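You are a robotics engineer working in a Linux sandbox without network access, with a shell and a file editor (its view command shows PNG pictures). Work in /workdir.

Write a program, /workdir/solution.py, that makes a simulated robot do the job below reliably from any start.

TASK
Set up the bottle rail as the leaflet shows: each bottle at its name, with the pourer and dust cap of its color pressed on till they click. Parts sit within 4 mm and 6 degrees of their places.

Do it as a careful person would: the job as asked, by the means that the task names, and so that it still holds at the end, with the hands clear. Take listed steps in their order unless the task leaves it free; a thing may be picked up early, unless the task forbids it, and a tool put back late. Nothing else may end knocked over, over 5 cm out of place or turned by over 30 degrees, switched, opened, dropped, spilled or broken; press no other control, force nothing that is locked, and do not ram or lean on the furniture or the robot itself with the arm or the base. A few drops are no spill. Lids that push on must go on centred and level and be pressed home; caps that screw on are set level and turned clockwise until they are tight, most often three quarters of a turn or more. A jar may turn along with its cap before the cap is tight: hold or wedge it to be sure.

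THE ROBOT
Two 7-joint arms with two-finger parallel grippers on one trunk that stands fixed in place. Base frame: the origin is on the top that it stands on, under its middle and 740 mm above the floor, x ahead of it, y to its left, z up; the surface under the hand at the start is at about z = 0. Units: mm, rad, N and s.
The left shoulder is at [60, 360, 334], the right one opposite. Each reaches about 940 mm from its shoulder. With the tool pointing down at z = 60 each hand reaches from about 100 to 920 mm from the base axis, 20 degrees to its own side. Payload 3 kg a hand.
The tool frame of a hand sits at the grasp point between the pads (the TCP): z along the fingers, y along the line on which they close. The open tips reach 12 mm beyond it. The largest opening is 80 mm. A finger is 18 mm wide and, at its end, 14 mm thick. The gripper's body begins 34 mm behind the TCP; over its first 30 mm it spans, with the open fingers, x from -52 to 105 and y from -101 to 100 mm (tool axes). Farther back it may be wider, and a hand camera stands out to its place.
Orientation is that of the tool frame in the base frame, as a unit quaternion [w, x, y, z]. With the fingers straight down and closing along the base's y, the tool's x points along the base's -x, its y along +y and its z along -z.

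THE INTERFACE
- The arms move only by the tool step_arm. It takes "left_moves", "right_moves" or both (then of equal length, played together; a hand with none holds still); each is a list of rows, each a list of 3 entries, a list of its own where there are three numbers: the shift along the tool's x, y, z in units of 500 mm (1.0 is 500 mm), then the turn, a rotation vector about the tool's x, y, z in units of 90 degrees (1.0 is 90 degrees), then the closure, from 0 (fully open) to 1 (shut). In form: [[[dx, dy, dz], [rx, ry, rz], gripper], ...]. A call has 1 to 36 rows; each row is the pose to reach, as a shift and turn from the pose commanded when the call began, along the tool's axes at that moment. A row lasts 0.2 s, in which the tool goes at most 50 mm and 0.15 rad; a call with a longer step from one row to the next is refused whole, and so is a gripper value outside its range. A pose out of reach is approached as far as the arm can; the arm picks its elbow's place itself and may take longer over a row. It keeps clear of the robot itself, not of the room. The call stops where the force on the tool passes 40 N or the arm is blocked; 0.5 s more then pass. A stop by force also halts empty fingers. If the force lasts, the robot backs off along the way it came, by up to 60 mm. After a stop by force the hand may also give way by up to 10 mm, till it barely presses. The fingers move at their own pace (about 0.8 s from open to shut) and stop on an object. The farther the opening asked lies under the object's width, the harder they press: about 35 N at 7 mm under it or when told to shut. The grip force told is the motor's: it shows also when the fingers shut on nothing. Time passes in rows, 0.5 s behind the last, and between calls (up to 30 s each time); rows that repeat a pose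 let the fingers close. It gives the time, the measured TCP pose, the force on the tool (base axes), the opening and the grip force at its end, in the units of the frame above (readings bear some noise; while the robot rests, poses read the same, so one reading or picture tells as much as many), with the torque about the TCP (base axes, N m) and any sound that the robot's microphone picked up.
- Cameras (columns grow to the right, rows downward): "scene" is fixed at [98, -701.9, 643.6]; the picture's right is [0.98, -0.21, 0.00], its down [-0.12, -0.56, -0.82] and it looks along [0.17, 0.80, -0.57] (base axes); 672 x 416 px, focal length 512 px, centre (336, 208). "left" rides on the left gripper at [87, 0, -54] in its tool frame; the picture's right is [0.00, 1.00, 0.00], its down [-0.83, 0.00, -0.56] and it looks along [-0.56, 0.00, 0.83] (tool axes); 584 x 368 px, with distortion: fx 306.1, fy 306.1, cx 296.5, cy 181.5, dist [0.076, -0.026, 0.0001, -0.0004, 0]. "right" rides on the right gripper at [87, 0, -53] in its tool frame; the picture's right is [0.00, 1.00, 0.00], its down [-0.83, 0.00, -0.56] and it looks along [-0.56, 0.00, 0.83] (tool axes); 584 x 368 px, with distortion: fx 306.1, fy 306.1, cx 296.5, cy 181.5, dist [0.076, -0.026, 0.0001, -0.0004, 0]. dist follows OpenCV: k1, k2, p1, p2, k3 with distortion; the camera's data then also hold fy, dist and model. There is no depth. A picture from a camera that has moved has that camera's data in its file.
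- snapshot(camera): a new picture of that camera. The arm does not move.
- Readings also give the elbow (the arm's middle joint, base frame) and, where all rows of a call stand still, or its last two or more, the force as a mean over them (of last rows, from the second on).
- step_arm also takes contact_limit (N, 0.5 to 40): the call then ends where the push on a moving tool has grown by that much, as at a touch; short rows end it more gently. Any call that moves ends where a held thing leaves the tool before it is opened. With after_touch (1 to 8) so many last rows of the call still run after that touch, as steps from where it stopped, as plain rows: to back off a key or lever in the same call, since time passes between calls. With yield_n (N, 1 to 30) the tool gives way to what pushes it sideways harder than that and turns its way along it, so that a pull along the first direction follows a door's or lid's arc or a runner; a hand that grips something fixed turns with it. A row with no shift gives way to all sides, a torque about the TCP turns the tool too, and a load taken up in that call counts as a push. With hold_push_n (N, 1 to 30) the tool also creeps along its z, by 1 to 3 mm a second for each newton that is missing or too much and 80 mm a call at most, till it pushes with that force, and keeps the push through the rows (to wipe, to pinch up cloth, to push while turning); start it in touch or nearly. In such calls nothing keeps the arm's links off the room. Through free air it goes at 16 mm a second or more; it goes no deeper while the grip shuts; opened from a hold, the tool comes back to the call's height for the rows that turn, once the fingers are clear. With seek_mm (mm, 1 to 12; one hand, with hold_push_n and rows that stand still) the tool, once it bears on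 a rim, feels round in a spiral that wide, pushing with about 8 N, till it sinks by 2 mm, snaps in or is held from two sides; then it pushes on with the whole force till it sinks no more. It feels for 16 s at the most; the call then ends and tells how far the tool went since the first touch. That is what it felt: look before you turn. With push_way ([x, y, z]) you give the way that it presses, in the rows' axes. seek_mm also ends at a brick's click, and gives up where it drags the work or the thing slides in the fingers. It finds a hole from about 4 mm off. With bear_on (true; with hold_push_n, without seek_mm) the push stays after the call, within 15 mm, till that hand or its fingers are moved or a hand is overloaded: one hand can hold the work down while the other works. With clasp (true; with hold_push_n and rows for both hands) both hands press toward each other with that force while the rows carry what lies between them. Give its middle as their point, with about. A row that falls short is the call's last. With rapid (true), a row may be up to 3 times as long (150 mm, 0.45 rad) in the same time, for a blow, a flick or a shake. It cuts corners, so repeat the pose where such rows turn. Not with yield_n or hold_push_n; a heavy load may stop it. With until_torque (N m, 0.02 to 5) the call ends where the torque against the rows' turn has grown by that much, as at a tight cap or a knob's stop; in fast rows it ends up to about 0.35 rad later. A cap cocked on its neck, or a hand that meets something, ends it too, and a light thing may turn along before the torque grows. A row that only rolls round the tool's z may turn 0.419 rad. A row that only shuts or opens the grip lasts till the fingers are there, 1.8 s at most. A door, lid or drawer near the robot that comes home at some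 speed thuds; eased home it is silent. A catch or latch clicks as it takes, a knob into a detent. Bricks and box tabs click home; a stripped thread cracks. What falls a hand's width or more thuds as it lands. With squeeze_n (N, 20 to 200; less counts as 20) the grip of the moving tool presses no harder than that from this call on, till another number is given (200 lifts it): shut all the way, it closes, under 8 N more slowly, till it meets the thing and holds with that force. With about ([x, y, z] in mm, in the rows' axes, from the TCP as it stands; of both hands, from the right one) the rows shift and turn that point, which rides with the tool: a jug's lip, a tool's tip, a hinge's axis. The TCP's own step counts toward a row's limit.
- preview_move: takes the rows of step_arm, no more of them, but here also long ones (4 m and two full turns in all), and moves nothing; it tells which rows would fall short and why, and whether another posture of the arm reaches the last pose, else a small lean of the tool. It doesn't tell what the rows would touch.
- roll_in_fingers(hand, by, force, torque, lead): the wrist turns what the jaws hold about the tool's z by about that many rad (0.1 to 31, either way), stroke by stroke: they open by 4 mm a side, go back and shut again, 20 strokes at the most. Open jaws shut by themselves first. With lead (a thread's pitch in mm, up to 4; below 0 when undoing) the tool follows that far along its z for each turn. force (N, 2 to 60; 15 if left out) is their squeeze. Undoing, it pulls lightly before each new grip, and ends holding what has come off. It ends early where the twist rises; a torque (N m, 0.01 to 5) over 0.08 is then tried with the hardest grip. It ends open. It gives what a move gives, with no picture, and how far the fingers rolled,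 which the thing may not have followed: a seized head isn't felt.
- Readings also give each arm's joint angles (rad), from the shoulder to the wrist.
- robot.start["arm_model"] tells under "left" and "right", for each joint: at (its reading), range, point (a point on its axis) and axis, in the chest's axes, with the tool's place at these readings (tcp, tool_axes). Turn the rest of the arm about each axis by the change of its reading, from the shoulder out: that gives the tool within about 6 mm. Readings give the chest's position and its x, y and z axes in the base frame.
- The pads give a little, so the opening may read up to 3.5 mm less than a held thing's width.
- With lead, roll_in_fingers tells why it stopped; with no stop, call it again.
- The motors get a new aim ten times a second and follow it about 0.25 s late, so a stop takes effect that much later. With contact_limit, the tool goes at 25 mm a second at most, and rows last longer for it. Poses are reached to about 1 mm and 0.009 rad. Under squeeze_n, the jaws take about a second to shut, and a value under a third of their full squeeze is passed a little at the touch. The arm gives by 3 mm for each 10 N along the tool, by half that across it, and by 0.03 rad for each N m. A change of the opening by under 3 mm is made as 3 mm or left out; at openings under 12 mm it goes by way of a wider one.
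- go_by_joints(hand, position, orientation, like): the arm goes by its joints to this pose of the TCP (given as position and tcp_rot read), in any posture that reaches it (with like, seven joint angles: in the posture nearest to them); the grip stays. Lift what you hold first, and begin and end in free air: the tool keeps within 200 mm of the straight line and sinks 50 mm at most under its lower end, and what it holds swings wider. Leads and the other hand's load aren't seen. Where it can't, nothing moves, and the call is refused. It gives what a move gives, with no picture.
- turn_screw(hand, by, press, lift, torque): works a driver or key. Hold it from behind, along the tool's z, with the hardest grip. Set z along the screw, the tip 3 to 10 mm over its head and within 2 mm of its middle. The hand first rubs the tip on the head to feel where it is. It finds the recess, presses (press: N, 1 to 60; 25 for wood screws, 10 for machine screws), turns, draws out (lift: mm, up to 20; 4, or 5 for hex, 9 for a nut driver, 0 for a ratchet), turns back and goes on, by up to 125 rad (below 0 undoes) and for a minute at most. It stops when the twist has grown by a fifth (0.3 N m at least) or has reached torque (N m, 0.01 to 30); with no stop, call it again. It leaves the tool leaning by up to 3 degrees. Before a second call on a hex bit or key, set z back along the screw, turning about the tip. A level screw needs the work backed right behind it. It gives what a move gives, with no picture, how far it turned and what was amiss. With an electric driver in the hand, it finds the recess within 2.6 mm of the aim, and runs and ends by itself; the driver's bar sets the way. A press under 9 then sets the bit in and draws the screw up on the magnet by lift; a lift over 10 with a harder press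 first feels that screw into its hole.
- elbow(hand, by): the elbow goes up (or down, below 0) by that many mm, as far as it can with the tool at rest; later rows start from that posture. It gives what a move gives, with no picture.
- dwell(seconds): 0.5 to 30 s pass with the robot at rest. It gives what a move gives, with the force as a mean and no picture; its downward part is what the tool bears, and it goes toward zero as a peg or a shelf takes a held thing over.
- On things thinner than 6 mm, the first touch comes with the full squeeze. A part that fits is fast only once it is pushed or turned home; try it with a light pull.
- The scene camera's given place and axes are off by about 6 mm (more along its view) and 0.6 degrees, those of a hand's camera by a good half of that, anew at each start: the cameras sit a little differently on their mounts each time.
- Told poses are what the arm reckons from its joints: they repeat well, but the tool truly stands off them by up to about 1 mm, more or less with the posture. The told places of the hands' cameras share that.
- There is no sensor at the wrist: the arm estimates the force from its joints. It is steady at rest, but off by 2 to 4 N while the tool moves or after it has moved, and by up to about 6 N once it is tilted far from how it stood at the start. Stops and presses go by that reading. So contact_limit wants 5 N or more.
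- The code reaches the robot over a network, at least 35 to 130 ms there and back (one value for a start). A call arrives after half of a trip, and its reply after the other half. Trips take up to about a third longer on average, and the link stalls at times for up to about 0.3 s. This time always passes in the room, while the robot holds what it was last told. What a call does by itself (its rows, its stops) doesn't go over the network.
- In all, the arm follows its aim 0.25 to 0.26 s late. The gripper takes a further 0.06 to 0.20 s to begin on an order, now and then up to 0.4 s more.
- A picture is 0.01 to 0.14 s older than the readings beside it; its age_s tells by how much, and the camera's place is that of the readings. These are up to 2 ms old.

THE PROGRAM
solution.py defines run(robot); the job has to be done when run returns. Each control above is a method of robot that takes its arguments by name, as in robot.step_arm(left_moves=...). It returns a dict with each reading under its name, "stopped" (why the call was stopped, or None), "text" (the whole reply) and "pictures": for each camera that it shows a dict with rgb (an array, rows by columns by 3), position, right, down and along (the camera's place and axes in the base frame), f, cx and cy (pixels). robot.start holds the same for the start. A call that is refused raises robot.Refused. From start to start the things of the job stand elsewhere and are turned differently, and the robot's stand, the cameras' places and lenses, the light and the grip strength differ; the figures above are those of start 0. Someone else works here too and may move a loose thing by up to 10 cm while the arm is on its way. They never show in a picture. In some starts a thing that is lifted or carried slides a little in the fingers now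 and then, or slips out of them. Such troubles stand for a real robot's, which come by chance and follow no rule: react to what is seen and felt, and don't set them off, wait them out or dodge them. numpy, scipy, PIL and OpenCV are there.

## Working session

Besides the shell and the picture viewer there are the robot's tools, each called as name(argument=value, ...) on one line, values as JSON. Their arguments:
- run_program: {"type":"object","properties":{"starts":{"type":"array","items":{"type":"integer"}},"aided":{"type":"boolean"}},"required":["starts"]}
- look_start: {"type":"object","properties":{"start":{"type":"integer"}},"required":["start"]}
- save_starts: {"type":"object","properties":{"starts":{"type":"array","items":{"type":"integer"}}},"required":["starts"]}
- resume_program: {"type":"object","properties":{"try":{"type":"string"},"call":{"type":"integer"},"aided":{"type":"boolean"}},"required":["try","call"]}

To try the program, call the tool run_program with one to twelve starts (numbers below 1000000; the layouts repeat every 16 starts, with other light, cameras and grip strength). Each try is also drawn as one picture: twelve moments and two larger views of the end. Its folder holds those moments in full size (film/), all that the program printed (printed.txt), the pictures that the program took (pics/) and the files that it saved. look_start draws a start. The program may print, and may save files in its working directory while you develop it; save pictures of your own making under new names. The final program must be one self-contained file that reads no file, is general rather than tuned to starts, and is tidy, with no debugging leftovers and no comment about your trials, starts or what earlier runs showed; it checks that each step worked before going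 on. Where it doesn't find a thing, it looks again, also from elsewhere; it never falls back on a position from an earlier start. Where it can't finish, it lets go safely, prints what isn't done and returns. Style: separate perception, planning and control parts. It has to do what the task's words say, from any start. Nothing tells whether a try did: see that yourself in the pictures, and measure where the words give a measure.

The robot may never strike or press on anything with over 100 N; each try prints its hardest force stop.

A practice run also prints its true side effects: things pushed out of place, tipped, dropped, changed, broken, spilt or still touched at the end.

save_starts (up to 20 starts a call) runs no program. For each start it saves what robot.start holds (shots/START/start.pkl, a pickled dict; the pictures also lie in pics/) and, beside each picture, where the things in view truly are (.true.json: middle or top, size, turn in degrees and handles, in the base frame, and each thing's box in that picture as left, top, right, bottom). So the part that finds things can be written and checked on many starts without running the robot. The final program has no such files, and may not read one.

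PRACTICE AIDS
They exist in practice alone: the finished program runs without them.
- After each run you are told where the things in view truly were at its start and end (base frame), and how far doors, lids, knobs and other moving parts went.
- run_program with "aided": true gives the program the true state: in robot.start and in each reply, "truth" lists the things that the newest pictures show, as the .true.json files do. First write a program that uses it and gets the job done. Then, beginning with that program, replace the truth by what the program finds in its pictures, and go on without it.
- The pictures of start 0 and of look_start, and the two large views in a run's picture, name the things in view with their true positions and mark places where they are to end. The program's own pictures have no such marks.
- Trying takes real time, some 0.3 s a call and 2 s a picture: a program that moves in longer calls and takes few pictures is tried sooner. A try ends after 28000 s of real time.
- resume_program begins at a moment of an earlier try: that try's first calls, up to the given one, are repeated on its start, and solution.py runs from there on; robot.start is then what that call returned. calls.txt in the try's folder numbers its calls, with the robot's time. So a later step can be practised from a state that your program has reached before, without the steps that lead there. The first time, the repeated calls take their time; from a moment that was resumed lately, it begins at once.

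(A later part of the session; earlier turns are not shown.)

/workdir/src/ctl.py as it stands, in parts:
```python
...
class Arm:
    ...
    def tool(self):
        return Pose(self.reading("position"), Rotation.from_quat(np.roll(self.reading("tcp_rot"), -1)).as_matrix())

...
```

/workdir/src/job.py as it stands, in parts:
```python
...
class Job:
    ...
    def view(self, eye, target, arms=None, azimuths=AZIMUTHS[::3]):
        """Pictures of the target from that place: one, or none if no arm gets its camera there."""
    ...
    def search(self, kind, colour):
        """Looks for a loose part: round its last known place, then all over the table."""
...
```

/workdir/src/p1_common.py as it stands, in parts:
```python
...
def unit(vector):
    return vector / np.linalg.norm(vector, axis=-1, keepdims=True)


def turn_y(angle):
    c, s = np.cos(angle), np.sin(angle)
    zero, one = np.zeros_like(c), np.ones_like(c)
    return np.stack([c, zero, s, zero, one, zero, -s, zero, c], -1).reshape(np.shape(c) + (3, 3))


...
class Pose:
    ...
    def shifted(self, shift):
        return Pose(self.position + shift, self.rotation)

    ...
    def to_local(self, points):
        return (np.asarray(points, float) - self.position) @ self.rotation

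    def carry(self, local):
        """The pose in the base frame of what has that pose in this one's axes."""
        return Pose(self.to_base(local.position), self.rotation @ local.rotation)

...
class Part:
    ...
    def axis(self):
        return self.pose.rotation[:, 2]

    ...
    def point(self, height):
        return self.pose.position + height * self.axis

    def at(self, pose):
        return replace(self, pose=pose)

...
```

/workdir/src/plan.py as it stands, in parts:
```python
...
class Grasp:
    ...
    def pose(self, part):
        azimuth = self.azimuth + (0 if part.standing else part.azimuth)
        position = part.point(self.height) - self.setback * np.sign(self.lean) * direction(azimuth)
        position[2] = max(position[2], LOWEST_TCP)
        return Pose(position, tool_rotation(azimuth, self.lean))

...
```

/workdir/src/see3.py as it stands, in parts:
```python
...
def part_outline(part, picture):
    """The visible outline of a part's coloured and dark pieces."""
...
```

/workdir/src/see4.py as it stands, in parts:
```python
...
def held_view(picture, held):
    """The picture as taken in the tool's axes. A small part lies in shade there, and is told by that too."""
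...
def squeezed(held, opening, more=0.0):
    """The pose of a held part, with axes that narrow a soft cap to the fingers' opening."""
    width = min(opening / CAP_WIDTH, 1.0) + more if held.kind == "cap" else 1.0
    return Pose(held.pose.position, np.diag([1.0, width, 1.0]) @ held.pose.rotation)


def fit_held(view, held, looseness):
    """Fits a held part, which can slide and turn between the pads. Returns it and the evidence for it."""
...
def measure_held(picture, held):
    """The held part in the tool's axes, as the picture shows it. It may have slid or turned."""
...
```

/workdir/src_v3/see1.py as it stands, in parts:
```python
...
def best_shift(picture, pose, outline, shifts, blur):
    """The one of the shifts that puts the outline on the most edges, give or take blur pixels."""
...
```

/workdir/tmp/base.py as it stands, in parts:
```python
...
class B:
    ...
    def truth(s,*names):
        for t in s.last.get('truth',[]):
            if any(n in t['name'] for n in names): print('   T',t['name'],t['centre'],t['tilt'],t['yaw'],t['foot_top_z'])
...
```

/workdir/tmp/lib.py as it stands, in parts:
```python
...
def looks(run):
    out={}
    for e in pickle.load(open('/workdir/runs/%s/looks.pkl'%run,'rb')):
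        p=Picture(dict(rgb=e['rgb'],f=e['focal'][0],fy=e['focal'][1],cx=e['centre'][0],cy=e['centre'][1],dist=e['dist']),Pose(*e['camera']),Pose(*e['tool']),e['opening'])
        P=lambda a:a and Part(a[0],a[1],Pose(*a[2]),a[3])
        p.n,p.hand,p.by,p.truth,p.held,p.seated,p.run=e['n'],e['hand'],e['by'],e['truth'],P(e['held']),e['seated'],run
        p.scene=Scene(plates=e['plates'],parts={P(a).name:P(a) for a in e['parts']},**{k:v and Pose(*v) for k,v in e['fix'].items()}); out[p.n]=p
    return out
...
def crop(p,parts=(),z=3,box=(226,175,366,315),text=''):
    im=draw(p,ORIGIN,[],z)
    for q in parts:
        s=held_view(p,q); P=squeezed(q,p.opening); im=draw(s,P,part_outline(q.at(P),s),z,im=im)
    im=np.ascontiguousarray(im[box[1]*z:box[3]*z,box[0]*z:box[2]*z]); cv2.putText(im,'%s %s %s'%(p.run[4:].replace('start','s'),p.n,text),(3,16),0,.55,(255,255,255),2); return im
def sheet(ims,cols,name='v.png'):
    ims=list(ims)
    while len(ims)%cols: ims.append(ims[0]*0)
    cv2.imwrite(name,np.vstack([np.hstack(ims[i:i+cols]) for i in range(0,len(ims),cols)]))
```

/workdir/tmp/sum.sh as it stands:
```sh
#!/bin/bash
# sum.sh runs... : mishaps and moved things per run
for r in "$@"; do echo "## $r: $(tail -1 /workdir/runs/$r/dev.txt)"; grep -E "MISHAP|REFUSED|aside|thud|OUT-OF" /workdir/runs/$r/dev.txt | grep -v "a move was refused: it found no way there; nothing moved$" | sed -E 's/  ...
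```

run_program(starts=[60,62,63,65,64,67], aided=true)

```text
start 60: the program ran to its end; ended at 810 s after 442 calls; force stops 0; side effects: none; picture: runs/024_start60/film.png
truly, at the start (base frame, mm): bottle rail middle [352.0, 129.0, 25.0], turned 144.0 degrees; small light rum bottle middle [200.0, 433.0, 78.0], turned -117.0 degrees; small gold rum bottle middle [615.0, 342.0, 78.0], turned 64.0 degrees; small dark rum bottle middle [370.0, 389.0, 78.0], turned -154.0 degrees; small lime juice bottle middle [526.0, 429.0, 78.0], turned -1.0 degrees; blue pourer middle [362.0, -218.0, 42.0], turned -103.0 degrees; blue dust cap middle [146.0, -238.0, 8.0], turned 37.0 degrees; yellow pourer middle [384.0, -121.0, 42.0], turned -103.0 degrees; yellow dust cap middle [154.0, -116.0, 8.0], turned 53.0 degrees; red pourer middle [460.0, -320.0, 19.0], turned -136.0 degrees; red dust cap middle [268.0, -98.0, 8.0], turned -175.0 degrees; green pourer middle [373.0, -169.0, 42.0], turned -103.0 degrees; green dust cap middle [280.0, -261.0, 8.0], turned 37.0 degrees; leaflet middle [641.0, 26.0, 133.0], turned -83.0 degrees; drying block middle [367.0, -194.0, 14.0], turned -103.0 degrees
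truly, at the end (base frame, mm): bottle rail middle [352.0, 129.0, 25.0], turned 144.0 degrees; small light rum bottle middle [440.0, 63.0, 86.0], turned 143.0 degrees; small gold rum bottle middle [381.0, 106.0, 86.0], turned 28.0 degrees; small dark rum bottle middle [321.0, 152.0, 86.0], turned 126.0 degrees; small lime juice bottle middle [262.0, 196.0, 86.0], turned -101.0 degrees; blue pourer middle [440.0, 63.0, 177.0], turned -17.0 degrees; blue dust cap middle [440.0, 63.0, 199.0], turned -12.0 degrees; yellow pourer middle [381.0, 106.0, 177.0], turned -63.0 degrees; yellow dust cap middle [381.0, 106.0, 199.0], turned 54.0 degrees; red pourer middle [321.0, 152.0, 177.0], turned 67.0 degrees; red dust cap middle [321.0, 152.0, 199.0], turned 28.0 degrees; green pourer middle [262.0, 196.0, 177.0], turned -173.0 degrees; green dust cap middle [262.0, 196.0, 199.0], turned 61.0 degrees
The yellow bottle is in place.
The red bottle is in place.
The green bottle is in place.
The blue bottle is in place.
The yellow pourer is in place.
Trying again: the right arm cannot go on that way.
The blue pourer is in place.
The green pourer is in place.
The yellow cap is in place.
The red cap is in place.
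The green cap is in place.
The blue cap is in place.
The bottle rail is set up.

start 62: the program ran to its end; ended at 820 s after 445 calls; force stops 1, the hardest at 40 N; side effects: none; picture: runs/024_start62/film.png
truly, at the start (base frame, mm): bottle rail middle [336.0, 262.0, 25.0], turned -136.0 degrees; small light rum bottle middle [137.0, 464.0, 78.0], turned 35.0 degrees; small gold rum bottle middle [483.0, 454.0, 78.0], turned -74.0 degrees; small dark rum bottle middle [282.0, 507.0, 78.0], turned -119.0 degrees; small lime juice bottle middle [487.0, 601.0, 78.0], turned -13.0 degrees; blue pourer middle [436.0, -98.0, 42.0], turned -90.0 degrees; blue dust cap middle [168.0, -202.0, 8.0], turned -161.0 degrees; yellow pourer middle [436.0, 2.0, 42.0], turned -90.0 degrees; yellow dust cap middle [210.0, 72.0, 8.0], turned 145.0 degrees; red pourer middle [499.0, -246.0, 19.0], turned -12.0 degrees; red dust cap middle [186.0, -13.0, 8.0], turned -65.0 degrees; green pourer middle [436.0, -48.0, 42.0], turned -90.0 degrees; green dust cap middle [252.0, -71.0, 8.0], turned -109.0 degrees; leaflet middle [629.0, 71.0, 133.0], turned -82.0 degrees; drying block middle [436.0, -73.0, 14.0], turned -90.0 degrees
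truly, at the end (base frame, mm): bottle rail middle [336.0, 262.0, 25.0], turned -136.0 degrees; small light rum bottle middle [415.0, 339.0, 86.0], turned 26.0 degrees; small gold rum bottle middle [363.0, 289.0, 86.0], turned -93.0 degrees; small dark rum bottle middle [310.0, 236.0, 86.0], turned 161.0 degrees; small lime juice bottle middle [257.0, 183.0, 86.0], turned -15.0 degrees; blue pourer middle [415.0, 339.0, 177.0], turned -39.0 degrees; blue dust cap middle [415.0, 339.0, 199.0], turned 62.0 degrees; yellow pourer middle [363.0, 289.0, 177.0], turned -129.0 degrees; yellow dust cap middle [363.0, 289.0, 199.0], turned -73.0 degrees; red pourer middle [310.0, 236.0, 177.0], turned -48.0 degrees; red dust cap middle [310.0, 236.0, 199.0], turned -56.0 degrees; green pourer middle [257.0, 183.0, 177.0], turned -47.0 degrees; green dust cap middle [257.0, 183.0, 199.0], turned -38.0 degrees
The yellow bottle is in place.
The green bottle is in place.
The red bottle is in place.
Trying again: the blue bottle lies otherwise than planned.
Trying again: no arm can get at the remaining bottles.
The blue bottle is in place.
The blue pourer is in place.
The red pourer is in place.
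The yellow pourer is in place.
The green pourer is in place.
The red cap is in place.
The green cap is in place.
The blue cap is in place.
The yellow cap is in place.
The bottle rail is set up.

start 63: the program ran to its end; ended at 896 s after 483 calls; force stops 0; side effects: none; picture: runs/024_start63/film.png
truly, at the start (base frame, mm): bottle rail middle [272.0, 166.0, 25.0], turned -21.0 degrees; small gold rum bottle middle [437.0, 409.0, 78.0], turned -170.0 degrees; small dark rum bottle middle [306.0, 329.0, 78.0], turned -122.0 degrees; small lime juice bottle middle [431.0, 502.0, 78.0], turned -18.0 degrees; blue pourer middle [494.0, -150.0, 19.0], turned 97.0 degrees; blue dust cap middle [170.0, -158.0, 8.0], turned 102.0 degrees; yellow pourer middle [352.0, 22.0, 42.0], turned -81.0 degrees; yellow dust cap middle [176.0, 4.0, 8.0], turned 5.0 degrees; red pourer middle [404.0, -269.0, 19.0], turned -15.0 degrees; red dust cap middle [265.0, -10.0, 8.0], turned 92.0 degrees; green pourer middle [360.0, -27.0, 42.0], turned -81.0 degrees; green dust cap middle [300.0, -242.0, 8.0], turned 85.0 degrees; leaflet middle [590.0, 167.0, 133.0], turned -90.0 degrees; drying block middle [364.0, -52.0, 14.0], turned -81.0 degrees
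truly, at the end (base frame, mm): bottle rail middle [272.0, 166.0, 25.0], turned -21.0 degrees; small light rum bottle middle [168.0, 206.0, 86.0], turned -157.0 degrees; small gold rum bottle middle [238.0, 180.0, 86.0], turned 178.0 degrees; small dark rum bottle middle [306.0, 154.0, 86.0], turned -111.0 degrees; small lime juice bottle middle [376.0, 126.0, 86.0], turned -61.0 degrees; blue pourer middle [168.0, 206.0, 177.0], turned -110.0 degrees; blue dust cap middle [168.0, 206.0, 199.0], turned -77.0 degrees; yellow pourer middle [238.0, 180.0, 177.0], turned -64.0 degrees; yellow dust cap middle [238.0, 180.0, 199.0], turned -112.0 degrees; red pourer middle [306.0, 154.0, 177.0], turned -119.0 degrees; red dust cap middle [306.0, 154.0, 199.0], turned -99.0 degrees; green pourer middle [376.0, 126.0, 177.0], turned -77.0 degrees; green dust cap middle [376.0, 126.0, 199.0], turned -101.0 degrees
The yellow bottle is in place.
The red bottle is in place.
The green bottle is in place.
The blue bottle is in place.
The yellow pourer is in place.
The green pourer is in place.
The red pourer is in place.
The blue pourer is in place.
Trying again: the green cap lies otherwise than planned.
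The green cap is in place.
The yellow cap is in place.
Trying again: the blue cap slipped out of the fingers.
The red cap is in place.
The blue cap is in place.
The bottle rail is set up.

start 65: the program ran to its end; ended at 778 s after 442 calls; force stops 0; side effects: none; picture: runs/024_start65/film.png
truly, at the start (base frame, mm): bottle rail middle [274.0, 55.0, 25.0], turned 164.0 degrees; small light rum bottle middle [287.0, 403.0, 78.0], turned 100.0 degrees; small gold rum bottle middle [495.0, 236.0, 78.0], turned -108.0 degrees; small dark rum bottle middle [333.0, 251.0, 78.0], turned -84.0 degrees; small lime juice bottle middle [417.0, 358.0, 78.0], turned -13.0 degrees; blue pourer middle [432.0, -265.0, 19.0], turned 65.0 degrees; blue dust cap middle [211.0, -247.0, 8.0], turned 104.0 degrees; yellow pourer middle [472.0, -58.0, 19.0], turned 2.0 degrees; yellow dust cap middle [214.0, -117.0, 8.0], turned -39.0 degrees; red pourer middle [487.0, -293.0, 19.0], turned 132.0 degrees; red dust cap middle [335.0, -98.0, 8.0], turned -161.0 degrees; green pourer middle [494.0, -157.0, 19.0], turned -20.0 degrees; green dust cap middle [311.0, -258.0, 16.0], turned -95.0 degrees; leaflet middle [656.0, 40.0, 133.0], turned -92.0 degrees; drying block middle [385.0, -250.0, 14.0], turned -90.0 degrees
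truly, at the end (base frame, mm): bottle rail middle [274.0, 55.0, 25.0], turned 164.0 degrees; small light rum bottle middle [381.0, 26.0, 86.0], turned 130.0 degrees; small gold rum bottle middle [310.0, 47.0, 86.0], turned -118.0 degrees; small dark rum bottle middle [238.0, 65.0, 86.0], turned -126.0 degrees; small lime juice bottle middle [167.0, 83.0, 86.0], turned 117.0 degrees; blue pourer middle [381.0, 26.0, 177.0], turned -61.0 degrees; blue dust cap middle [381.0, 26.0, 199.0], turned -63.0 degrees; yellow pourer middle [310.0, 47.0, 177.0], turned 62.0 degrees; yellow dust cap middle [310.0, 47.0, 199.0], turned -122.0 degrees; red pourer middle [238.0, 65.0, 177.0], turned 62.0 degrees; red dust cap middle [238.0, 65.0, 199.0], turned -122.0 degrees; green pourer middle [167.0, 83.0, 177.0], turned -139.0 degrees; green dust cap middle [167.0, 83.0, 199.0], turned 113.0 degrees
The yellow bottle is in place.
The red bottle is in place.
The green bottle is in place.
The blue bottle is in place.
The red pourer is in place.
The green pourer is in place.
The yellow pourer is in place.
The blue pourer is in place.
The green cap is in place.
The yellow cap is in place.
The red cap is in place.
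The blue cap is in place.
The bottle rail is set up.

start 64: the program ran to its end; ended at 808 s after 465 calls; force stops 0; side effects: none; picture: runs/024_start64/film.png
truly, at the start (base frame, mm): bottle rail middle [338.0, 52.0, 25.0], turned 9.0 degrees; small light rum bottle middle [262.0, 373.0, 78.0], turned -64.0 degrees; small gold rum bottle middle [437.0, 215.0, 78.0], turned 160.0 degrees; small dark rum bottle middle [307.0, 266.0, 78.0], turned 65.0 degrees; small lime juice bottle middle [395.0, 327.0, 78.0], turned 7.0 degrees; blue pourer middle [355.0, -269.0, 42.0], turned -92.0 degrees; blue dust cap middle [173.0, -189.0, 8.0], turned 90.0 degrees; yellow pourer middle [389.0, -125.0, 19.0], turned 55.0 degrees; yellow dust cap middle [184.0, -77.0, 8.0], turned -135.0 degrees; red pourer middle [423.0, -279.0, 19.0], turned 128.0 degrees; red dust cap middle [278.0, -72.0, 8.0], turned 14.0 degrees; green pourer middle [356.0, -219.0, 42.0], turned -92.0 degrees; green dust cap middle [279.0, -166.0, 8.0], turned 125.0 degrees; leaflet middle [650.0, 42.0, 133.0], turned -85.0 degrees; drying block middle [356.0, -244.0, 14.0], turned -92.0 degrees
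truly, at the end (base frame, mm): bottle rail middle [338.0, 52.0, 25.0], turned 9.0 degrees; small light rum bottle middle [229.0, 35.0, 86.0], turned 65.0 degrees; small gold rum bottle middle [302.0, 45.0, 86.0], turned 154.0 degrees; small dark rum bottle middle [375.0, 58.0, 86.0], turned 85.0 degrees; small lime juice bottle middle [449.0, 66.0, 86.0], turned 6.0 degrees; blue pourer middle [229.0, 35.0, 177.0], turned -52.0 degrees; blue dust cap middle [229.0, 35.0, 199.0], turned -80.0 degrees; yellow pourer middle [302.0, 45.0, 177.0], turned -108.0 degrees; yellow dust cap middle [302.0, 45.0, 199.0], turned -86.0 degrees; red pourer middle [375.0, 58.0, 177.0], turned -100.0 degrees; red dust cap middle [375.0, 58.0, 199.0], turned -57.0 degrees; green pourer middle [449.0, 66.0, 177.0], turned -62.0 degrees; green dust cap middle [449.0, 66.0, 199.0], turned -56.0 degrees
The yellow bottle is in place.
The red bottle is in place.
The green bottle is in place.
The blue bottle is in place.
The green pourer is in place.
The blue pourer is in place.
The red pourer is in place.
Trying again: the yellow pourer lies otherwise than planned.
The yellow pourer is in place.
The green cap is in place.
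The blue cap is in place.
The yellow cap is in place.
The red cap is in place.
The bottle rail is set up.

start 67: the program ran to its end; ended at 756 s after 411 calls; force stops 0; side effects: none; picture: runs/024_start67/film.png
truly, at the start (base frame, mm): bottle rail middle [334.0, 199.0, 25.0], turned -51.0 degrees; small light rum bottle middle [210.0, 485.0, 78.0], turned 52.0 degrees; small gold rum bottle middle [314.0, 492.0, 78.0], turned 158.0 degrees; small dark rum bottle middle [266.0, 395.0, 78.0], turned 155.0 degrees; small lime juice bottle middle [431.0, 504.0, 78.0], turned 161.0 degrees; blue pourer middle [418.0, -95.0, 42.0], turned -84.0 degrees; blue dust cap middle [303.0, -273.0, 8.0], turned 57.0 degrees; yellow pourer middle [408.0, 4.0, 42.0], turned -84.0 degrees; red pourer middle [505.0, -119.0, 19.0], turned 68.0 degrees; red dust cap middle [332.0, -53.0, 8.0], turned -140.0 degrees; green pourer middle [413.0, -45.0, 42.0], turned -84.0 degrees; green dust cap middle [267.0, -74.0, 8.0], turned -157.0 degrees; leaflet middle [612.0, 176.0, 133.0], turned -99.0 degrees; drying block middle [416.0, -70.0, 14.0], turned -84.0 degrees
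truly, at the end (base frame, mm): bottle rail middle [334.0, 199.0, 25.0], turned -51.0 degrees; small light rum bottle middle [265.0, 286.0, 86.0], turned 52.0 degrees; small gold rum bottle middle [312.0, 229.0, 86.0], turned 88.0 degrees; small dark rum bottle middle [356.0, 171.0, 86.0], turned 117.0 degrees; small lime juice bottle middle [404.0, 113.0, 86.0], turned 111.0 degrees; blue pourer middle [265.0, 286.0, 177.0], turned -4.0 degrees; blue dust cap middle [265.0, 286.0, 199.0], turned 8.0 degrees; yellow pourer middle [312.0, 229.0, 177.0], turned -53.0 degrees; yellow dust cap middle [312.0, 229.0, 199.0], turned 62.0 degrees; red pourer middle [356.0, 171.0, 177.0], turned -150.0 degrees; red dust cap middle [356.0, 171.0, 199.0], turned 73.0 degrees; green pourer middle [404.0, 113.0, 177.0], turned -55.0 degrees; green dust cap middle [404.0, 113.0, 199.0], turned -58.0 degrees
The yellow bottle is in place.
The red bottle is in place.
The green bottle is in place.
The blue bottle is in place.
The green pourer is in place.
The yellow pourer is in place.
The blue pourer is in place.
The red pourer is in place.
The blue cap is in place.
The red cap is in place.
The yellow cap is in place.
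The green cap is in place.
The bottle rail is set up.
```

```bash
cd /workdir; tmp/sum.sh 024_start60 024_start62 024_start63 024_start64 024_start65 024_start67; grep -n "STOP" runs/024_start62/dev.txt | grep -v "contact_limit\|touch" | cut -c1-330 | head -20; cat tmp/show.sh
```

```text
## 024_start60: 442  810 real 1512 cpu 251
208  382   st r 4  [321.1, 151.6, 296.5] F [2.5, 1.5, 1.9] w 49.6 0.1  OUT-OF-REACH
208  382 MISHAP the right arm cannot go on that way
==== choose left blue cap [ 145. -239.    8.] aside az 180 lean 20 h 16 open 38 cost 1.3 cpu 5
395  720 plan_move_aside [ 492. -355.    8.]
## 024_start62: 445  820 real 1625 cpu 291
118  232 MISHAP the blue bottle lies otherwise than planned
121  251 MISHAP no arm can get at the remaining bottles
==== choose left yellow cap [210.  72.   8.] aside az 165 lean -35 h 16 open 44 cost 1.6 cpu 9
396  726 plan_move_aside [ 323. -279.    8.]
## 024_start63: 483  896 real 1685 cpu 286
286  541 MISHAP the green cap lies otherwise than planned
372  708   st r 3  [163.8, 194.2, 243.1] F [0.8, 0.3, 0.2] w 11.4 0.1  HEARD thud
373  708 MISHAP the blue cap slipped out of the fingers
==== choose right blue cap [89. 51.  8.] aside az 345 lean -20 h 16 open 45 cost 2.8 cpu 7
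431  806 plan_move_aside [325. 350.   8.]
## 024_start64: 464  808 real 1591 cpu 257
248  442 MISHAP the yellow pourer lies otherwise than planned
==== choose right yellow pourer [ 386. -121.   17.] aside az 165 lean -20 h 30 open 52 cost 1.6 cpu 13
261  473 plan_move_aside [ 540. -334.   17.]
278  509   REFUSED go_by_joints right  [301.8660175323552, 46.657854126296655, 316.58887706788823] [0.43806627950945887, -0.347806
==== choose left red cap [278. -72.   8.] aside az 270 lean -35 h 16 open 53 cost 2.5 cpu 10
418  726 plan_move_aside [318. 243.   8.]
## 024_start65: 440  778 real 1504 cpu 230
==== choose right green pourer [ 501. -156.   16.] aside az 180 lean 0 h 30 open 49 cost 0.6 cpu 10
185  340 plan_move_aside [ 564. -312.   16.]
202  389   REFUSED go_by_joints right  [166.74624712286612, 84.57551575584274, 316.7515156137017] [0.19505214519542224, -0.6609383
203  392   REFUSED go_by_joints right  [166.74624712286612, 84.57551575584274, 316.7515156137017] [0.19505214519542224, -0.6609383
## 024_start67: 411  756 real 1578 cpu 283
58: 52   90   st l 12 8.0 [363.5, 287.7, 151.1] F [0.3, 1.1, -1.6] w 26.9 35.1 [ 0.14 -0.22  0.09  2.82  0.05  0.8   0.03]  STOP stopped in row 12 (left hand): the force on the tool changed by as much as was asked; the commanded pose now lies on the row's line, as far along as t
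88: 80  149   st l 12 8.0 [257.6, 184.7, 153.5] F [-0.2, 2.2, -1.8] w 26.4 34.9 [ 0.46 -0.2   0.27  2.78  0.06  1.08 -0.05]  STOP stopped in row 12 (left hand): the force on the tool changed by as much as was asked; the commanded pose now lies on the row's line, as far along as t
120:109  214   st l 12 8.0 [307.9, 236.9, 152.4] F [-0.2, 0.9, -0.5] w 26.5 35.1 [ 0.5  -0.16  0.01  2.75 -0.1   1.07 -3.25]  STOP stopped in row 12 (left hand): the force on the tool changed by as much as was asked; the commanded pose now lies on the row's line, as far along as t
165:148  294   st l 12 8.0 [414.1, 338.9, 152.0] F [-1.2, 2.7, -1.1] w 26.4 35.0 [-0.16  0.28 -0.08  2.32  0.56  1.52 -2.86]  STOP stopped in row 12 (left hand): the force on the tool changed by as much as was asked; the commanded pose now lies on the row's line, as far along as t
205:181  342   st l 9 18.0 [415.5, 338.6, 180.1] F [-0.4, 0.6, 0.4] w 28.2 35.1 [ 0.13 -0.17 -0.08  2.66  0.    0.91 -3.08]  STOP stopped in row 8 (left hand): the force on the tool changed by as much as was asked; the commanded pose now lies on the row's line, as far along as th HEARD snap
235:210  402   st l 9 18.0 [308.5, 236.3, 172.8] F [0.2, 1.5, 4.8] w 28.6 34.8 [ 0.99  0.13 -0.44  2.44 -0.09  1.55 -3.25]  STOP stopped in row 6 (left hand): the force on the tool changed by as much as was asked; the commanded pose now lies on the row's line, as far along as th HEARD snap
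270:239  470   st l 9 18.0 [362.3, 287.4, 180.4] F [0.5, 0.4, 2.0] w 27.9 35.1 [ 0.2  -0.33 -0.01  2.83  0.12  0.88 -2.84]  STOP stopped in row 8 (left hand): the force on the tool changed by as much as was asked; the commanded pose now lies on the row's line, as far along as th HEARD snap
302:270  541   st r 9 18.0 [256.7, 185.8, 180.1] F [1.9, 0.4, -0.3] w 27.9 35.1 [ 1.11  0.31  0.12  2.07 -0.06  0.79 -0.19]  STOP stopped in row 9 (right hand): the force on the tool changed by as much as was asked; the commanded pose now lies on the row's line, as far along as t HEARD snap
328:293  576   st l 6 8.0 [187.7, -18.3, 15.8] F [0.9, 0.8, 2.4] w 37.9 0.0 [1.22 0.49 0.01 2.32 0.06 0.86 0.04]  STOP stopped in row 6 (left hand): the force on the tool passed its limit at 40 N (the readings are from after the stop); the commanded pose is now the mea
345:310  602   st l 9 18.0 [315.0, 231.0, 204.6] F [0.3, 1.5, 4.6] w 14.1 16.4 [ 0.72  0.16 -0.16  2.34 -0.11  1.74 -3.24]  STOP stopped in row 7 (left hand): the force on the tool changed by as much as was asked; the commanded pose now lies on the row's line, as far along as th HEARD snap
378:342  648   st l 9 18.0 [260.5, 177.7, 203.0] F [1.6, 1.9, 6.5] w 14.3 16.3 [ 0.71  0.32  0.09  2.25 -0.09  1.94 -3.16]  STOP stopped in row 6 (left hand): the force on the tool changed by as much as was asked; the commanded pose now lies on the row's line, as far along as th HEARD snap
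411:375  692   st l 9 18.0 [420.2, 343.9, 200.7] F [-0.2, 3.9, 4.8] w 14.1 16.4 [-0.3   0.56 -0.02  2.05  0.63  2.09 -2.84]  STOP stopped in row 9 (left hand): the force on the tool changed by as much as was asked; the commanded pose now lies on the row's line, as far along as th HEARD snap
428:392  720   st l 7 8.0 [209.9, 72.1, 15.7] F [0.3, -0.1, 2.7] w 44.0 0.0 [ 0.6   0.45  0.39  2.5  -0.11  0.84  0.25]  STOP stopped in row 7 (left hand): the force on the tool changed by as much as was asked; the commanded pose now lies on the row's line, as far along as th
#!/bin/bash
# show.sh run from to : dev log without joint angles and neighbour lists
awk -v a=$2 -v b=$3 '{n=$1+0; if ($1 ~ /^[0-9]+$/) c=n; if (c>=a && c<=b) print}' /workdir/runs/$1/dev.txt | grep -v '^            ' | sed -E 's/ \[[- 0-9.]{30,}\] ?/ /; s/stopped in row/row/; s/\((left|right) hand\): //; s/the force on the tool changed by as much as was asked.*/limit/' | cut -c1-${4:-170}
```

```bash
cd /workdir; tmp/show.sh 024_start62 284 300 260; echo; tmp/show.sh 024_start62 110 135 200; echo; tmp/show.sh 024_start63 358 380 200
```

```text
284  567   gj l [201. -64. 248.] dq 0.97 dt 6.9 off 0.02 
285  568   st l 1  [200.1, -63.8, 247.9] F [1.0, 0.6, 2.7] w 37.9 0.1 
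286  569   st l 5  [201.1, -63.4, 97.4] F [-0.1, 1.5, 3.2] w 37.9 0.1 
288  570 find_parts 
289  572   st l 2  [196.0, -34.7, 48.2] F [0.4, 0.0, 1.6] w 37.9 0.0 
292  574   st l 1  [194.2, -30.9, 41.3] F [2.4, 0.1, 2.6] w 37.9 0.1 
293  576   st l 6 8.0 [187.7, -18.3, 15.8] F [0.9, 0.8, 2.4] w 37.9 0.0  STOP row 6 the force on the tool passed its limit at 40 N (the readings are from after the stop); the commanded pose is now the mea
293  576 take_hold 0.84 err(depth,lat,z) [ 1.6 -0.6 -0. ] tilt 93/94 yaw -65/-65
294  577   st l 1  [187.8, -18.3, 15.7] F [0.5, 0.8, 2.3] w 10.4 6.2 
295  580   st l 10  [207.7, -60.4, 247.3] F [1.8, -0.2, 1.7] w 10.5 5.8 
296  586   gj l [315. 231. 299.] dq 3.32 dt 6.0 off 0.03 
298  587 measure_held red cap 0.92 shift [ 0.4 -0.1  0.6] turn 0.1 err(depth,lat,z) [ 1.1 -0.1  1. ] tilt 0/1
299  589   st l 2  [314.9, 230.9, 277.4] F [0.7, 1.3, 5.0] w 10.5 6.1 

110  215   st l 1  [308.0, 236.9, 152.4] F [-0.2, 1.1, 2.4] w 48.6 0.1 
111  216   st l 2  [307.6, 237.1, 182.9] F [0.3, 1.0, -0.7] w 48.6 0.1 
113  217   (truth moved) small dark rum bottle [310.0, 235.0, 137.0] -> [309.0, 236.0, 86.0] 0
113  217 measure_seated red bottle 0.82 shift [ 0.1 -0.3 -0. ] err(depth,lat,z) [ 0.7  0.1 -0.5] tilt 0/0
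114  219   st l 4  [306.7, 236.8, 296.9] F [-0.2, 0.2, 0.8] w 48.6 0.1 
114  219 
==== choose left blue bottle [133. 461.  72.]  az 230 lean 75 h 143 open 48 cost 2.3 cpu 8
115  230   gj l [192. 531. 218.] dq 1.23 dt 11.1 off 0.03 
116  231   st l 2  [191.6, 531.6, 167.5] F [-0.4, 2.7, 4.0] w 48.6 0.1 
118  232 find_parts 
118  232 MISHAP the blue bottle lies otherwise than planned
119  233   st l 1  [206.3, 504.5, 167.4] F [-1.7, 3.2, 1.6] w 48.6 0.0 
120  248   gj l [406. 528. 217.] dq 1.61 dt 15.4 off 0.15 
121  251   gj l [522. 610. 389.] dq 1.56 dt 2.9 off 0.08 
121  251 MISHAP no arm can get at the remaining bottles
122  254   gj l [186. 454. 343.] dq 0.85 dt 2.2 off 0.02 
123  255   st l 1  [186.1, 453.8, 342.9] F [-0.3, 2.3, 0.1] w 79.6 0.1 
125  256 find_parts 
125  256 
==== choose left blue bottle [138. 465.  73.]  az 240 lean 60 h 143 open 48 cost 2.3 cpu 8
126  268   gj l [179. 537. 241.] dq 3.02 dt 12.6 off 0.04 
127  270   st l 1  [178.3, 536.7, 241.3] F [-1.8, 2.7, 1.2] w 47.6 0.2 
128  270   st l 2  [178.6, 536.6, 190.8] F [-1.5, 4.1, 1.4] w 47.6 0.0 
130  272 find_parts 
131  273   st l 2  [152.2, 491.5, 162.3] F [-1.1, 3.6, 1.3] w 47.6 0.1 
134  275   st l 1  [149.8, 486.4, 159.0] F [-1.3, 3.4, 1.7] w 47.6 0.1 
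135  277   st l 7 8.0 [136.1, 463.7, 143.6] F [-0.7, 3.5, 1.7] w 47.6 0.0 
135  277 take_hold 0.87 err(depth,lat,z) [ 0.5 -0.4  0.3] tilt 0/0

358  690 find_parts 
359  691   st r 2  [163.6, -131.2, 45.7] F [0.5, 0.9, 0.0] w 37.8 0.0 
362  693   st r 1  [165.3, -136.1, 39.1] F [0.9, 0.9, 0.6] w 37.8 0.0 
363  695   st r 6 8.0 [168.9, -154.1, 15.4] F [0.5, 1.5, 0.9] w 37.8 0.1 
363  695 take_hold 0.93 err(depth,lat,z) [ 0.8  0.1 -0.1] tilt 94/94 yaw 102/102
364  696   st r 1  [169.4, -154.2, 15.3] F [0.6, 1.3, 0.6] w 11.0 3.3 
365  698   st r 10  [156.8, -97.0, 240.6] F [0.8, 0.4, -0.7] w 11.0 3.6 
366  702   gj r [166. 198. 298.] dq 1.53 dt 3.6 off 0.02 
368  703 measure_held blue cap 0.74 shift [-2.1 -0.2  5.3] turn 4.7 err(depth,lat,z) [6.2 0.2 1.7] tilt 5/4
369  705   st r 2  [164.1, 195.1, 277.8] F [0.8, 1.3, -1.5] w 11.2 4.1 
371  706 measure_held blue cap 0.76 shift [-0.7  0.   2. ] turn 0.7 err(depth,lat,z) [ 8.6 -0.2  2. ] tilt 1/1
371  706 measure_seated blue pourer 0.91 shift [0.5 1.1 0.6] err(depth,lat,z) [ 1.9 -0.1  0.5] tilt 0/0
372  708   st r 3  [163.8, 194.2, 243.1] F [0.8, 0.3, 0.2] w 11.4 0.1  HEARD thud
373  708 MISHAP the blue cap slipped out of the fingers
374  709   st r 1  [164.2, 193.8, 274.1] F [0.5, 1.5, -1.5] w 11.4 0.0 
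375  711   gj r [532.   2. 466.] dq 0.89 dt 2.6 off 0.01 
376  714   gj r [ 565. -402.  305.] dq 1.40 dt 2.7 off 0.05 
377  716   gj r [ 522. -610.  389.] dq 0.42 dt 2.1 off 0.07 
378  720   gj l [239. 205. 345.] dq 1.72 dt 3.7 off 0.00 
379  721   st l 1  [239.2, 205.1, 344.9] F [1.3, 0.9, 1.2] w 80.0 0.1 
```

```bash
cd /workdir; grep -h "passed its limit" runs/*/dev.txt -l; grep -n "passed its limit" runs/*/dev.txt | cut -c1-200; cat tmp/v1.py; cat tmp/lib.py
```

```text
runs/014_start3/dev.txt
runs/019_start61/dev.txt
runs/024_start62/dev.txt
runs/014_start3/dev.txt:266:232  443   st r 2 32.0 [360.1, 168.2, 183.8] F [2.1, -1.8, 4.7] w 28.5 26.4 [ 1.07  0.31 -0.12  2.15 -1.8   0.12  2.03]  STOP stopped in row 2 (right hand): the force on th
runs/014_start3/dev.txt:275:240  452   st r 2 32.0 [358.4, 170.3, 185.8] F [1.5, -3.6, 7.9] w 28.5 26.2 [ 1.07  0.31 -0.1   2.16 -1.74  0.13  1.99]  STOP stopped in row 2 (right hand): the force on th
runs/019_start61/dev.txt:333:301  520   st r 6 8.0 [249.2, -270.7, 15.5] F [0.8, 0.9, 0.4] w 37.4 0.0 [-0.54  0.4   0.82  2.86 -0.82  0.71  0.39]  STOP stopped in row 6 (right hand): the force on the 
runs/024_start62/dev.txt:328:293  576   st l 6 8.0 [187.7, -18.3, 15.8] F [0.9, 0.8, 2.4] w 37.9 0.0 [1.22 0.49 0.01 2.32 0.06 0.86 0.04]  STOP stopped in row 6 (left hand): the force on the tool pass
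from lib import *
L=looks(sys.argv[1]); ims=[]
for n in map(int,sys.argv[2:]):
    p=L[n]; parts=[p.held.at(p.tool.carry(p.held.pose))] if p.held else []
    ims.append(overlay(p,parts,1,False))
sheet(ims,3)
import sys,os; sys.path.insert(0,'/workdir/tmp')
from data import *; from base import q2R
from mont import mont
for f in ('p1_common.py','see1.py','see2.py','see3.py','see4.py','kin.py','obst.py','plan.py','ctl.py','job.py'):
    if os.path.exists('/workdir/src/'+f): exec(compile(open('/workdir/src/'+f).read(),'/workdir/src/'+f,'exec'))
np.set_printoptions(suppress=True,linewidth=200)
def told(p): 
    R=np.array([p['right'],p['down'],p['along']]).T; u,_,v=np.linalg.svd(R); return Pose(np.array(p['position'],float),u@v)
def tcp(o,h): return Pose(np.array(o[h+'_position']),q2R(o[h+'_tcp_rot']))
def calibrated(L,start=None,verbose=False):
    """list of pictures with .tag .hand .truth"""
    o0=start or L[-1][2]; out=[]; M={}
    for h in ('left','right'):
        p=o0['pictures'][h]; t=tcp(o0,h).relative(told(p)); m,s=calibrate_mount(Picture(p,t,ORIGIN,o0[h+'_gripper_width'])); M[h]=(t,m)
        if verbose: print(h,np.round(m.position,1),round(s,2),end=' ')
    for tag,h,o in L:
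        if h not in M: continue
        t,m=M[h]; p=o['pictures'][h]; tool=tcp(o,h); pic=Picture(p,tool.carry(m),tool,o.get(h+'_gripper_width',80)); pic.tag,pic.hand,pic.truth=tag,h,{x['name']:x for x in o.get('truth',[])}; out.append(pic)
    return out
def draw(pic,pose,edges,z=4,box=None,im=None):
    if im is None: im=cv2.resize(np.clip(pic.rgb,0,255).astype(np.uint8)[...,::-1],None,fx=z,fy=z,interpolation=cv2.INTER_CUBIC)
    for e in edges:
        for u in pic.project(pose.to_base(e.points)): cv2.circle(im,tuple(np.round((u+.5)*z-.5).astype(int).tolist()),1,(255,0,255),-1)
    return im if box is None else im[max(0,box[1])*z:box[3]*z,max(0,box[0])*z:box[2]*z]
def ortho(pic,o,ex,ey,xr,yr,res,step=5):
    from cam import grid
    X,Y=np.meshgrid(np.arange(xr[0],xr[1],res),np.arange(yr[1],yr[0],-res)); uv=pic.project(np.array(o)+X[...,None]*ex+Y[...,None]*ey).astype(np.float32)
    return grid(cv2.remap(np.clip(pic.rgb,0,255).astype(np.uint8)[...,::-1],uv[...,0],uv[...,1],cv2.INTER_CUBIC),xr,yr,res,step)
BN={'blue':'light rum','yellow':'gold rum','red':'dark rum','green':'lime juice'}
def tname(kind,c): return 'small %s bottle'%BN[c] if kind=='bottle' else c+(' pourer' if kind=='pourer' else ' dust cap')
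def perr(p,t):
    c=p.point(p.shape.length/2); yaw=np.degrees(np.arctan2(p.axis[1],p.axis[0])); tilt=np.degrees(np.arccos(p.axis[2]))
    return c-t['centre'],tilt-t['tilt'],((yaw-t['yaw']+180)%360-180 if p.kind=='cap' and t['tilt']>45 else 0)
def looks(run):
    out={}
    for e in pickle.load(open('/workdir/runs/%s/looks.pkl'%run,'rb')):
        p=Picture(dict(rgb=e['rgb'],f=e['focal'][0],fy=e['focal'][1],cx=e['centre'][0],cy=e['centre'][1],dist=e['dist']),Pose(*e['camera']),Pose(*e['tool']),e['opening'])
        P=lambda a:a and Part(a[0],a[1],Pose(*a[2]),a[3])
        p.n,p.hand,p.by,p.truth,p.held,p.seated,p.run=e['n'],e['hand'],e['by'],e['truth'],P(e['held']),e['seated'],run
        p.scene=Scene(plates=e['plates'],parts={P(a).name:P(a) for a in e['parts']},**{k:v and Pose(*v) for k,v in e['fix'].items()}); out[p.n]=p
    return out
def snapto(part,pic):
    """the part moved to its true centre"""
    t=pic.truth[tname(part.kind,part.colour)]; return part.at(part.pose.shifted(np.array(t['centre'])-part.point(part.shape.length/2)))
def overlay(pic,parts,z=2,pads=True):
    im=draw(pic,ORIGIN,[],z)
    if pads: im=draw(pic,pic.tool,pad_outline(pic.opening),z,im=im)
    for p in parts: im=draw(pic,p.pose,part_outline(p,pic),z,im=im)
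    cv2.putText(im,'%s %s'%(pic.run[:3],pic.n),(5,25),0,.8,(255,255,255),2); return im
def held_looks(kind=None):
    out=[]
    for e in pickle.load(open('/workdir/runs/held/looks.pkl','rb')):
        if kind and e['held'][0]!=kind: continue
        p=Picture(dict(rgb=e['rgb'],f=e['focal'][0],fy=e['focal'][1],cx=e['centre'][0],cy=e['centre'][1],dist=e['dist']),Pose(*e['camera']),Pose(*e['tool']),e['opening'])
        P=lambda a:a and Part(a[0],a[1],Pose(*a[2]),a[3])
        p.n,p.hand,p.by,p.truth,p.held,p.seated,p.run=e['n'],e['hand'],e['by'],e['truth'],P(e['held']),e['seated'],e['run']
        p.scene=Scene(plates=e['plates'],parts={P(a).name:P(a) for a in e['parts']},**{k:v and Pose(*v) for k,v in e['fix'].items()}); out.append(p)
    return out
def crop(p,parts=(),z=3,box=(226,175,366,315),text=''):
    im=draw(p,ORIGIN,[],z)
    for q in parts:
        s=held_view(p,q); P=squeezed(q,p.opening); im=draw(s,P,part_outline(q.at(P),s),z,im=im)
    im=np.ascontiguousarray(im[box[1]*z:box[3]*z,box[0]*z:box[2]*z]); cv2.putText(im,'%s %s %s'%(p.run[4:].replace('start','s'),p.n,text),(3,16),0,.55,(255,255,255),2); return im
def sheet(ims,cols,name='v.png'):
    ims=list(ims)
    while len(ims)%cols: ims.append(ims[0]*0)
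    cv2.imwrite(name,np.vstack([np.hstack(ims[i:i+cols]) for i in range(0,len(ims),cols)]))
```

```bash
cd /workdir; python3 - <<'E'
import re,glob
rows=[]
for f in sorted(glob.glob('runs/0[12][0-9]_start*/dev.txt')):
    if f<'runs/016': continue
    ch=None
    for l in open(f):
        m=re.match(r'==== choose (\w+) (\w+ \w+) .* az (-?\d+) lean (-?\d+) h (\d+)',l)
        if m: ch=m.groups()
        m=re.search(r'st [lr] \d+ 8.0 \[([-\d.]+), ([-\d.]+), ([-\d.]+)\] F \[([^\]]*)\] w ([\d.]+) 0\.\d',l)
        if m and float(m[3])<22: rows.append((abs(int(ch[3])),int(ch[3]),ch[1].split()[1],float(m[3]),'40N' if 'passed its limit' in l else 'touch' if 'STOP' in l else '',f[5:16],m[4]))
from collections import Counter
c=Counter((r[1],r[2],r[4]) for r in rows)
for k in sorted(c): print(k,c[k])
for r in rows:
    if r[4]: print(r)
E
```

```text
(-45, 'pourer', '') 4
(-38, 'cap', '') 22
(-35, 'cap', '') 3
(-35, 'cap', 'touch') 1
(-30, 'cap', '') 21
(-30, 'cap', '40N') 2
(-30, 'pourer', '') 3
(-20, 'cap', '') 1
(-20, 'pourer', '') 3
(-15, 'cap', '') 22
(-15, 'pourer', '') 15
(0, 'cap', '') 9
(0, 'pourer', '') 7
(12, 'cap', '') 2
(15, 'cap', '') 2
(20, 'cap', '') 6
(30, -30, 'cap', 15.5, '40N', '019_start61', '0.8, 0.9, 0.4')
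(30, -30, 'cap', 15.8, '40N', '024_start62', '0.9, 0.8, 2.4')
(35, -35, 'cap', 15.7, 'touch', '024_start62', '0.3, -0.1, 2.7')
```

```bash
cd /workdir/tmp; python3 - <<'E'
from lib import *
L=looks('024_start63'); ims=[]
for n in (368,371):
    p=L[n]; r=measure_held(p,p.held); t=p.truth['blue dust cap']
    c=p.tool.to_local(t['centre']); print(n,'true centre in tool',c.round(1),'prior',p.held.point(15.75).round(1),'found',r.point(15.75).round(1),r.axis.round(2),p.opening)
    tr=r.at(r.pose.shifted(c-r.point(15.75)))
    ims+=[crop(p,[],3),crop(p,[r],3,text='found'),crop(p,[tr],3,text='true')]
sheet(ims,3)
E
```

```text
368 true centre in tool [ 1.5 -0.4  8. ] prior [-2.  -0.   7.9] found [-3.3 -0.2 12.2] [-0.78 -0.   -0.63] 11.0
371 true centre in tool [2.8 0.1 8.9] prior [-3.3 -0.2 12.2] found [-4.1 -0.1 14.3] [-0.79 -0.   -0.62] 11.6
```

View /workdir/tmp/v.png

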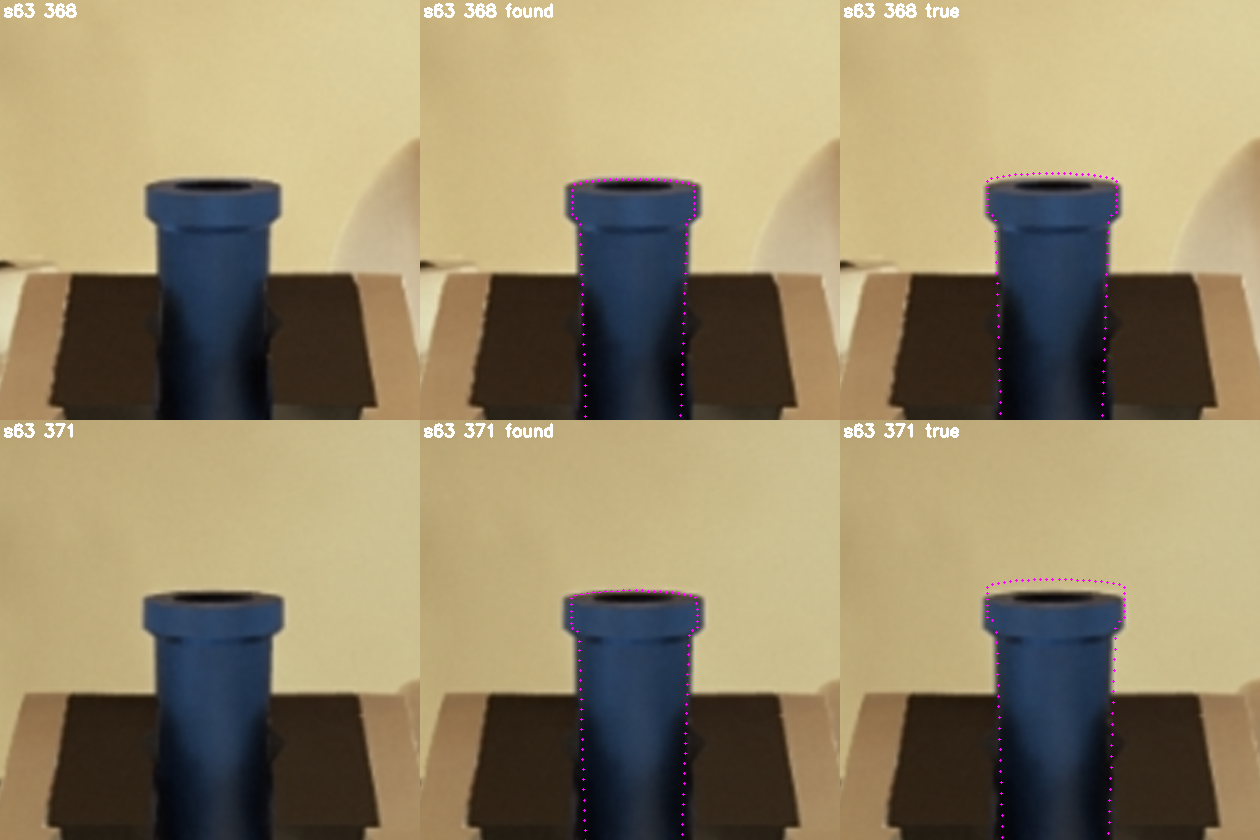

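```bash
cd /workdir/tmp; python3 - <<'E'
from lib import *
L=looks('024_start63'); ims=[]
p=L[368]; held=p.held; view=held_view(p,held)
b,m=fit_held(view,held,1); print('tight',b.point(15.75).round(1),b.axis.round(2),round(b.score,2),round(m,1))
ray = unit(held.middle - view.camera.position)
across = np.arange(-14, 14.1, 0.7)[:, None] * np.cross([0, 1, 0], ray)
R=[]
for turn, depth in product((0, -0.15, 0.15, -0.3, 0.3, -0.5, 0.5), (0, 5, -5, 10,-10)):
    start = held.at(Pose(depth * ray, turn_y(turn)).carry(held.pose))
    pose = squeezed(start, view.opening)
    slide = best_shift(view, pose, part_outline(start.at(pose), view), across, 2.0)
    found, ev = fit_held(view, start.at(start.pose.shifted(slide)), 6)
    print(turn,depth,found.point(15.75).round(1),found.axis.round(2),round(found.score,2),round(ev,1)); R.append((ev,found))
R.sort(key=lambda r:-r[0])
sheet([crop(p,[f],3,box=(226,200,366,368)) for e,f in R[:1]+[r for r in R if r[1].point(15.75)[0]>0][:2]],3)
E
```

```text
tight [-1.2 -0.2  8.9] [-0.83 -0.   -0.55] 0.46 4.2
0 0 [ 0.2 -0.2  8.6] [-0.76  0.   -0.65] 0.86 21.5
0 5 [-3.9 -0.2 12.5] [-0.78  0.   -0.62] 0.67 12.6
0 -5 [ 0.9 -0.2  8.2] [-0.75  0.   -0.66] 0.87 22.0
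0 10 [-7.  -0.2 15.5] [-0.8  0.  -0.6] 0.57 8.0
0 -10 [ 1.9 -0.2  7.5] [-0.72 -0.   -0.69] 0.8 19.4
-0.15 0 [ 0.3 -0.2  8.6] [-0.76  0.   -0.65] 0.87 22.1
-0.15 5 [-3.4 -0.2 10.8] [-0.68  0.   -0.73] 0.83 19.0
-0.15 -5 [ 1.1 -0.2  8.1] [-0.73  0.   -0.68] 0.86 22.0
-0.15 10 [-6.6 -0.2 15.1] [-0.79  0.   -0.61] 0.61 9.7
-0.15 -10 [ 3.5 -0.1  6.6] [-0.76  0.   -0.65] 0.73 15.3
0.15 0 [-1.3 -0.2  8.8] [-0.85 -0.   -0.53] 0.44 2.7
0.15 5 [-3.3 -0.2 12.2] [-0.78 -0.   -0.63] 0.74 24.1
0.15 -5 [ 0.8 -0.2  8.1] [-0.76 -0.   -0.65] 0.85 21.1
0.15 10 [-8.  -0.1 15.7] [-0.86 -0.   -0.52] 0.36 -2.7
0.15 -10 [ 1.6 -0.2  7.5] [-0.74 -0.   -0.67] 0.82 19.9
-0.3 0 [-0.1 -0.1  9. ] [-0.68  0.   -0.73] 0.84 20.2
-0.3 5 [-2.1 -0.2 10.2] [-0.62  0.   -0.79] 0.78 17.3
-0.3 -5 [ 0.8 -0.1  8.4] [-0.7   0.   -0.71] 0.83 20.3
-0.3 10 [-4.7 -0.1 11.7] [-0.71  0.   -0.71] 0.72 14.4
-0.3 -10 [ 4.7 -0.2  3.9] [-0.67  0.   -0.75] 0.7 14.4
0.3 0 [-1.4 -0.1  8.2] [-0.9  -0.   -0.43] 0.37 -1.9
0.3 5 [-3.3  0.   9.1] [-0.92 -0.   -0.39] 0.29 -7.7
0.3 -5 [ 0.8 -0.2  8. ] [-0.77 -0.   -0.64] 0.84 20.7
0.3 10 [-8.6 -0.1 16.1] [-0.87 -0.   -0.49] 0.35 -3.6
0.3 -10 [ 1.5 -0.2  7.4] [-0.76 -0.   -0.65] 0.81 19.2
-0.5 0 [-1.9 -0.1 10. ] [-0.61  0.   -0.79] 0.77 16.7
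-0.5 5 [-5.   0.  11.7] [-0.44 -0.   -0.9 ] 0.58 8.1
-0.5 -5 [ 2.3 -0.2  6.1] [-0.64  0.   -0.76] 0.69 13.6
-0.5 10 [-6.2 -0.1 12.4] [-0.38 -0.   -0.93] 0.55 6.3
-0.5 -10 [ 5.2 -0.2  6.1] [-0.37  0.   -0.93] 0.39 -0.5
0.5 0 [ 0.9 -0.1  5.3] [-0.98 -0.   -0.18] 0.31 -5.6
0.5 5 [ 2.  -0.2 15.4] [-1.   -0.   -0.09] 0.23 -14.9
0.5 -5 [ 0.2 -0.1  6.5] [-0.95 -0.   -0.32] 0.32 -5.5
0.5 10 [-9.1  0.  10.8] [-0.98 -0.   -0.2 ] 0.25 -8.2
0.5 -10 [ 7.4 -0.  -0.5] [-1.   -0.    0.03] 0.34 -3.0
```

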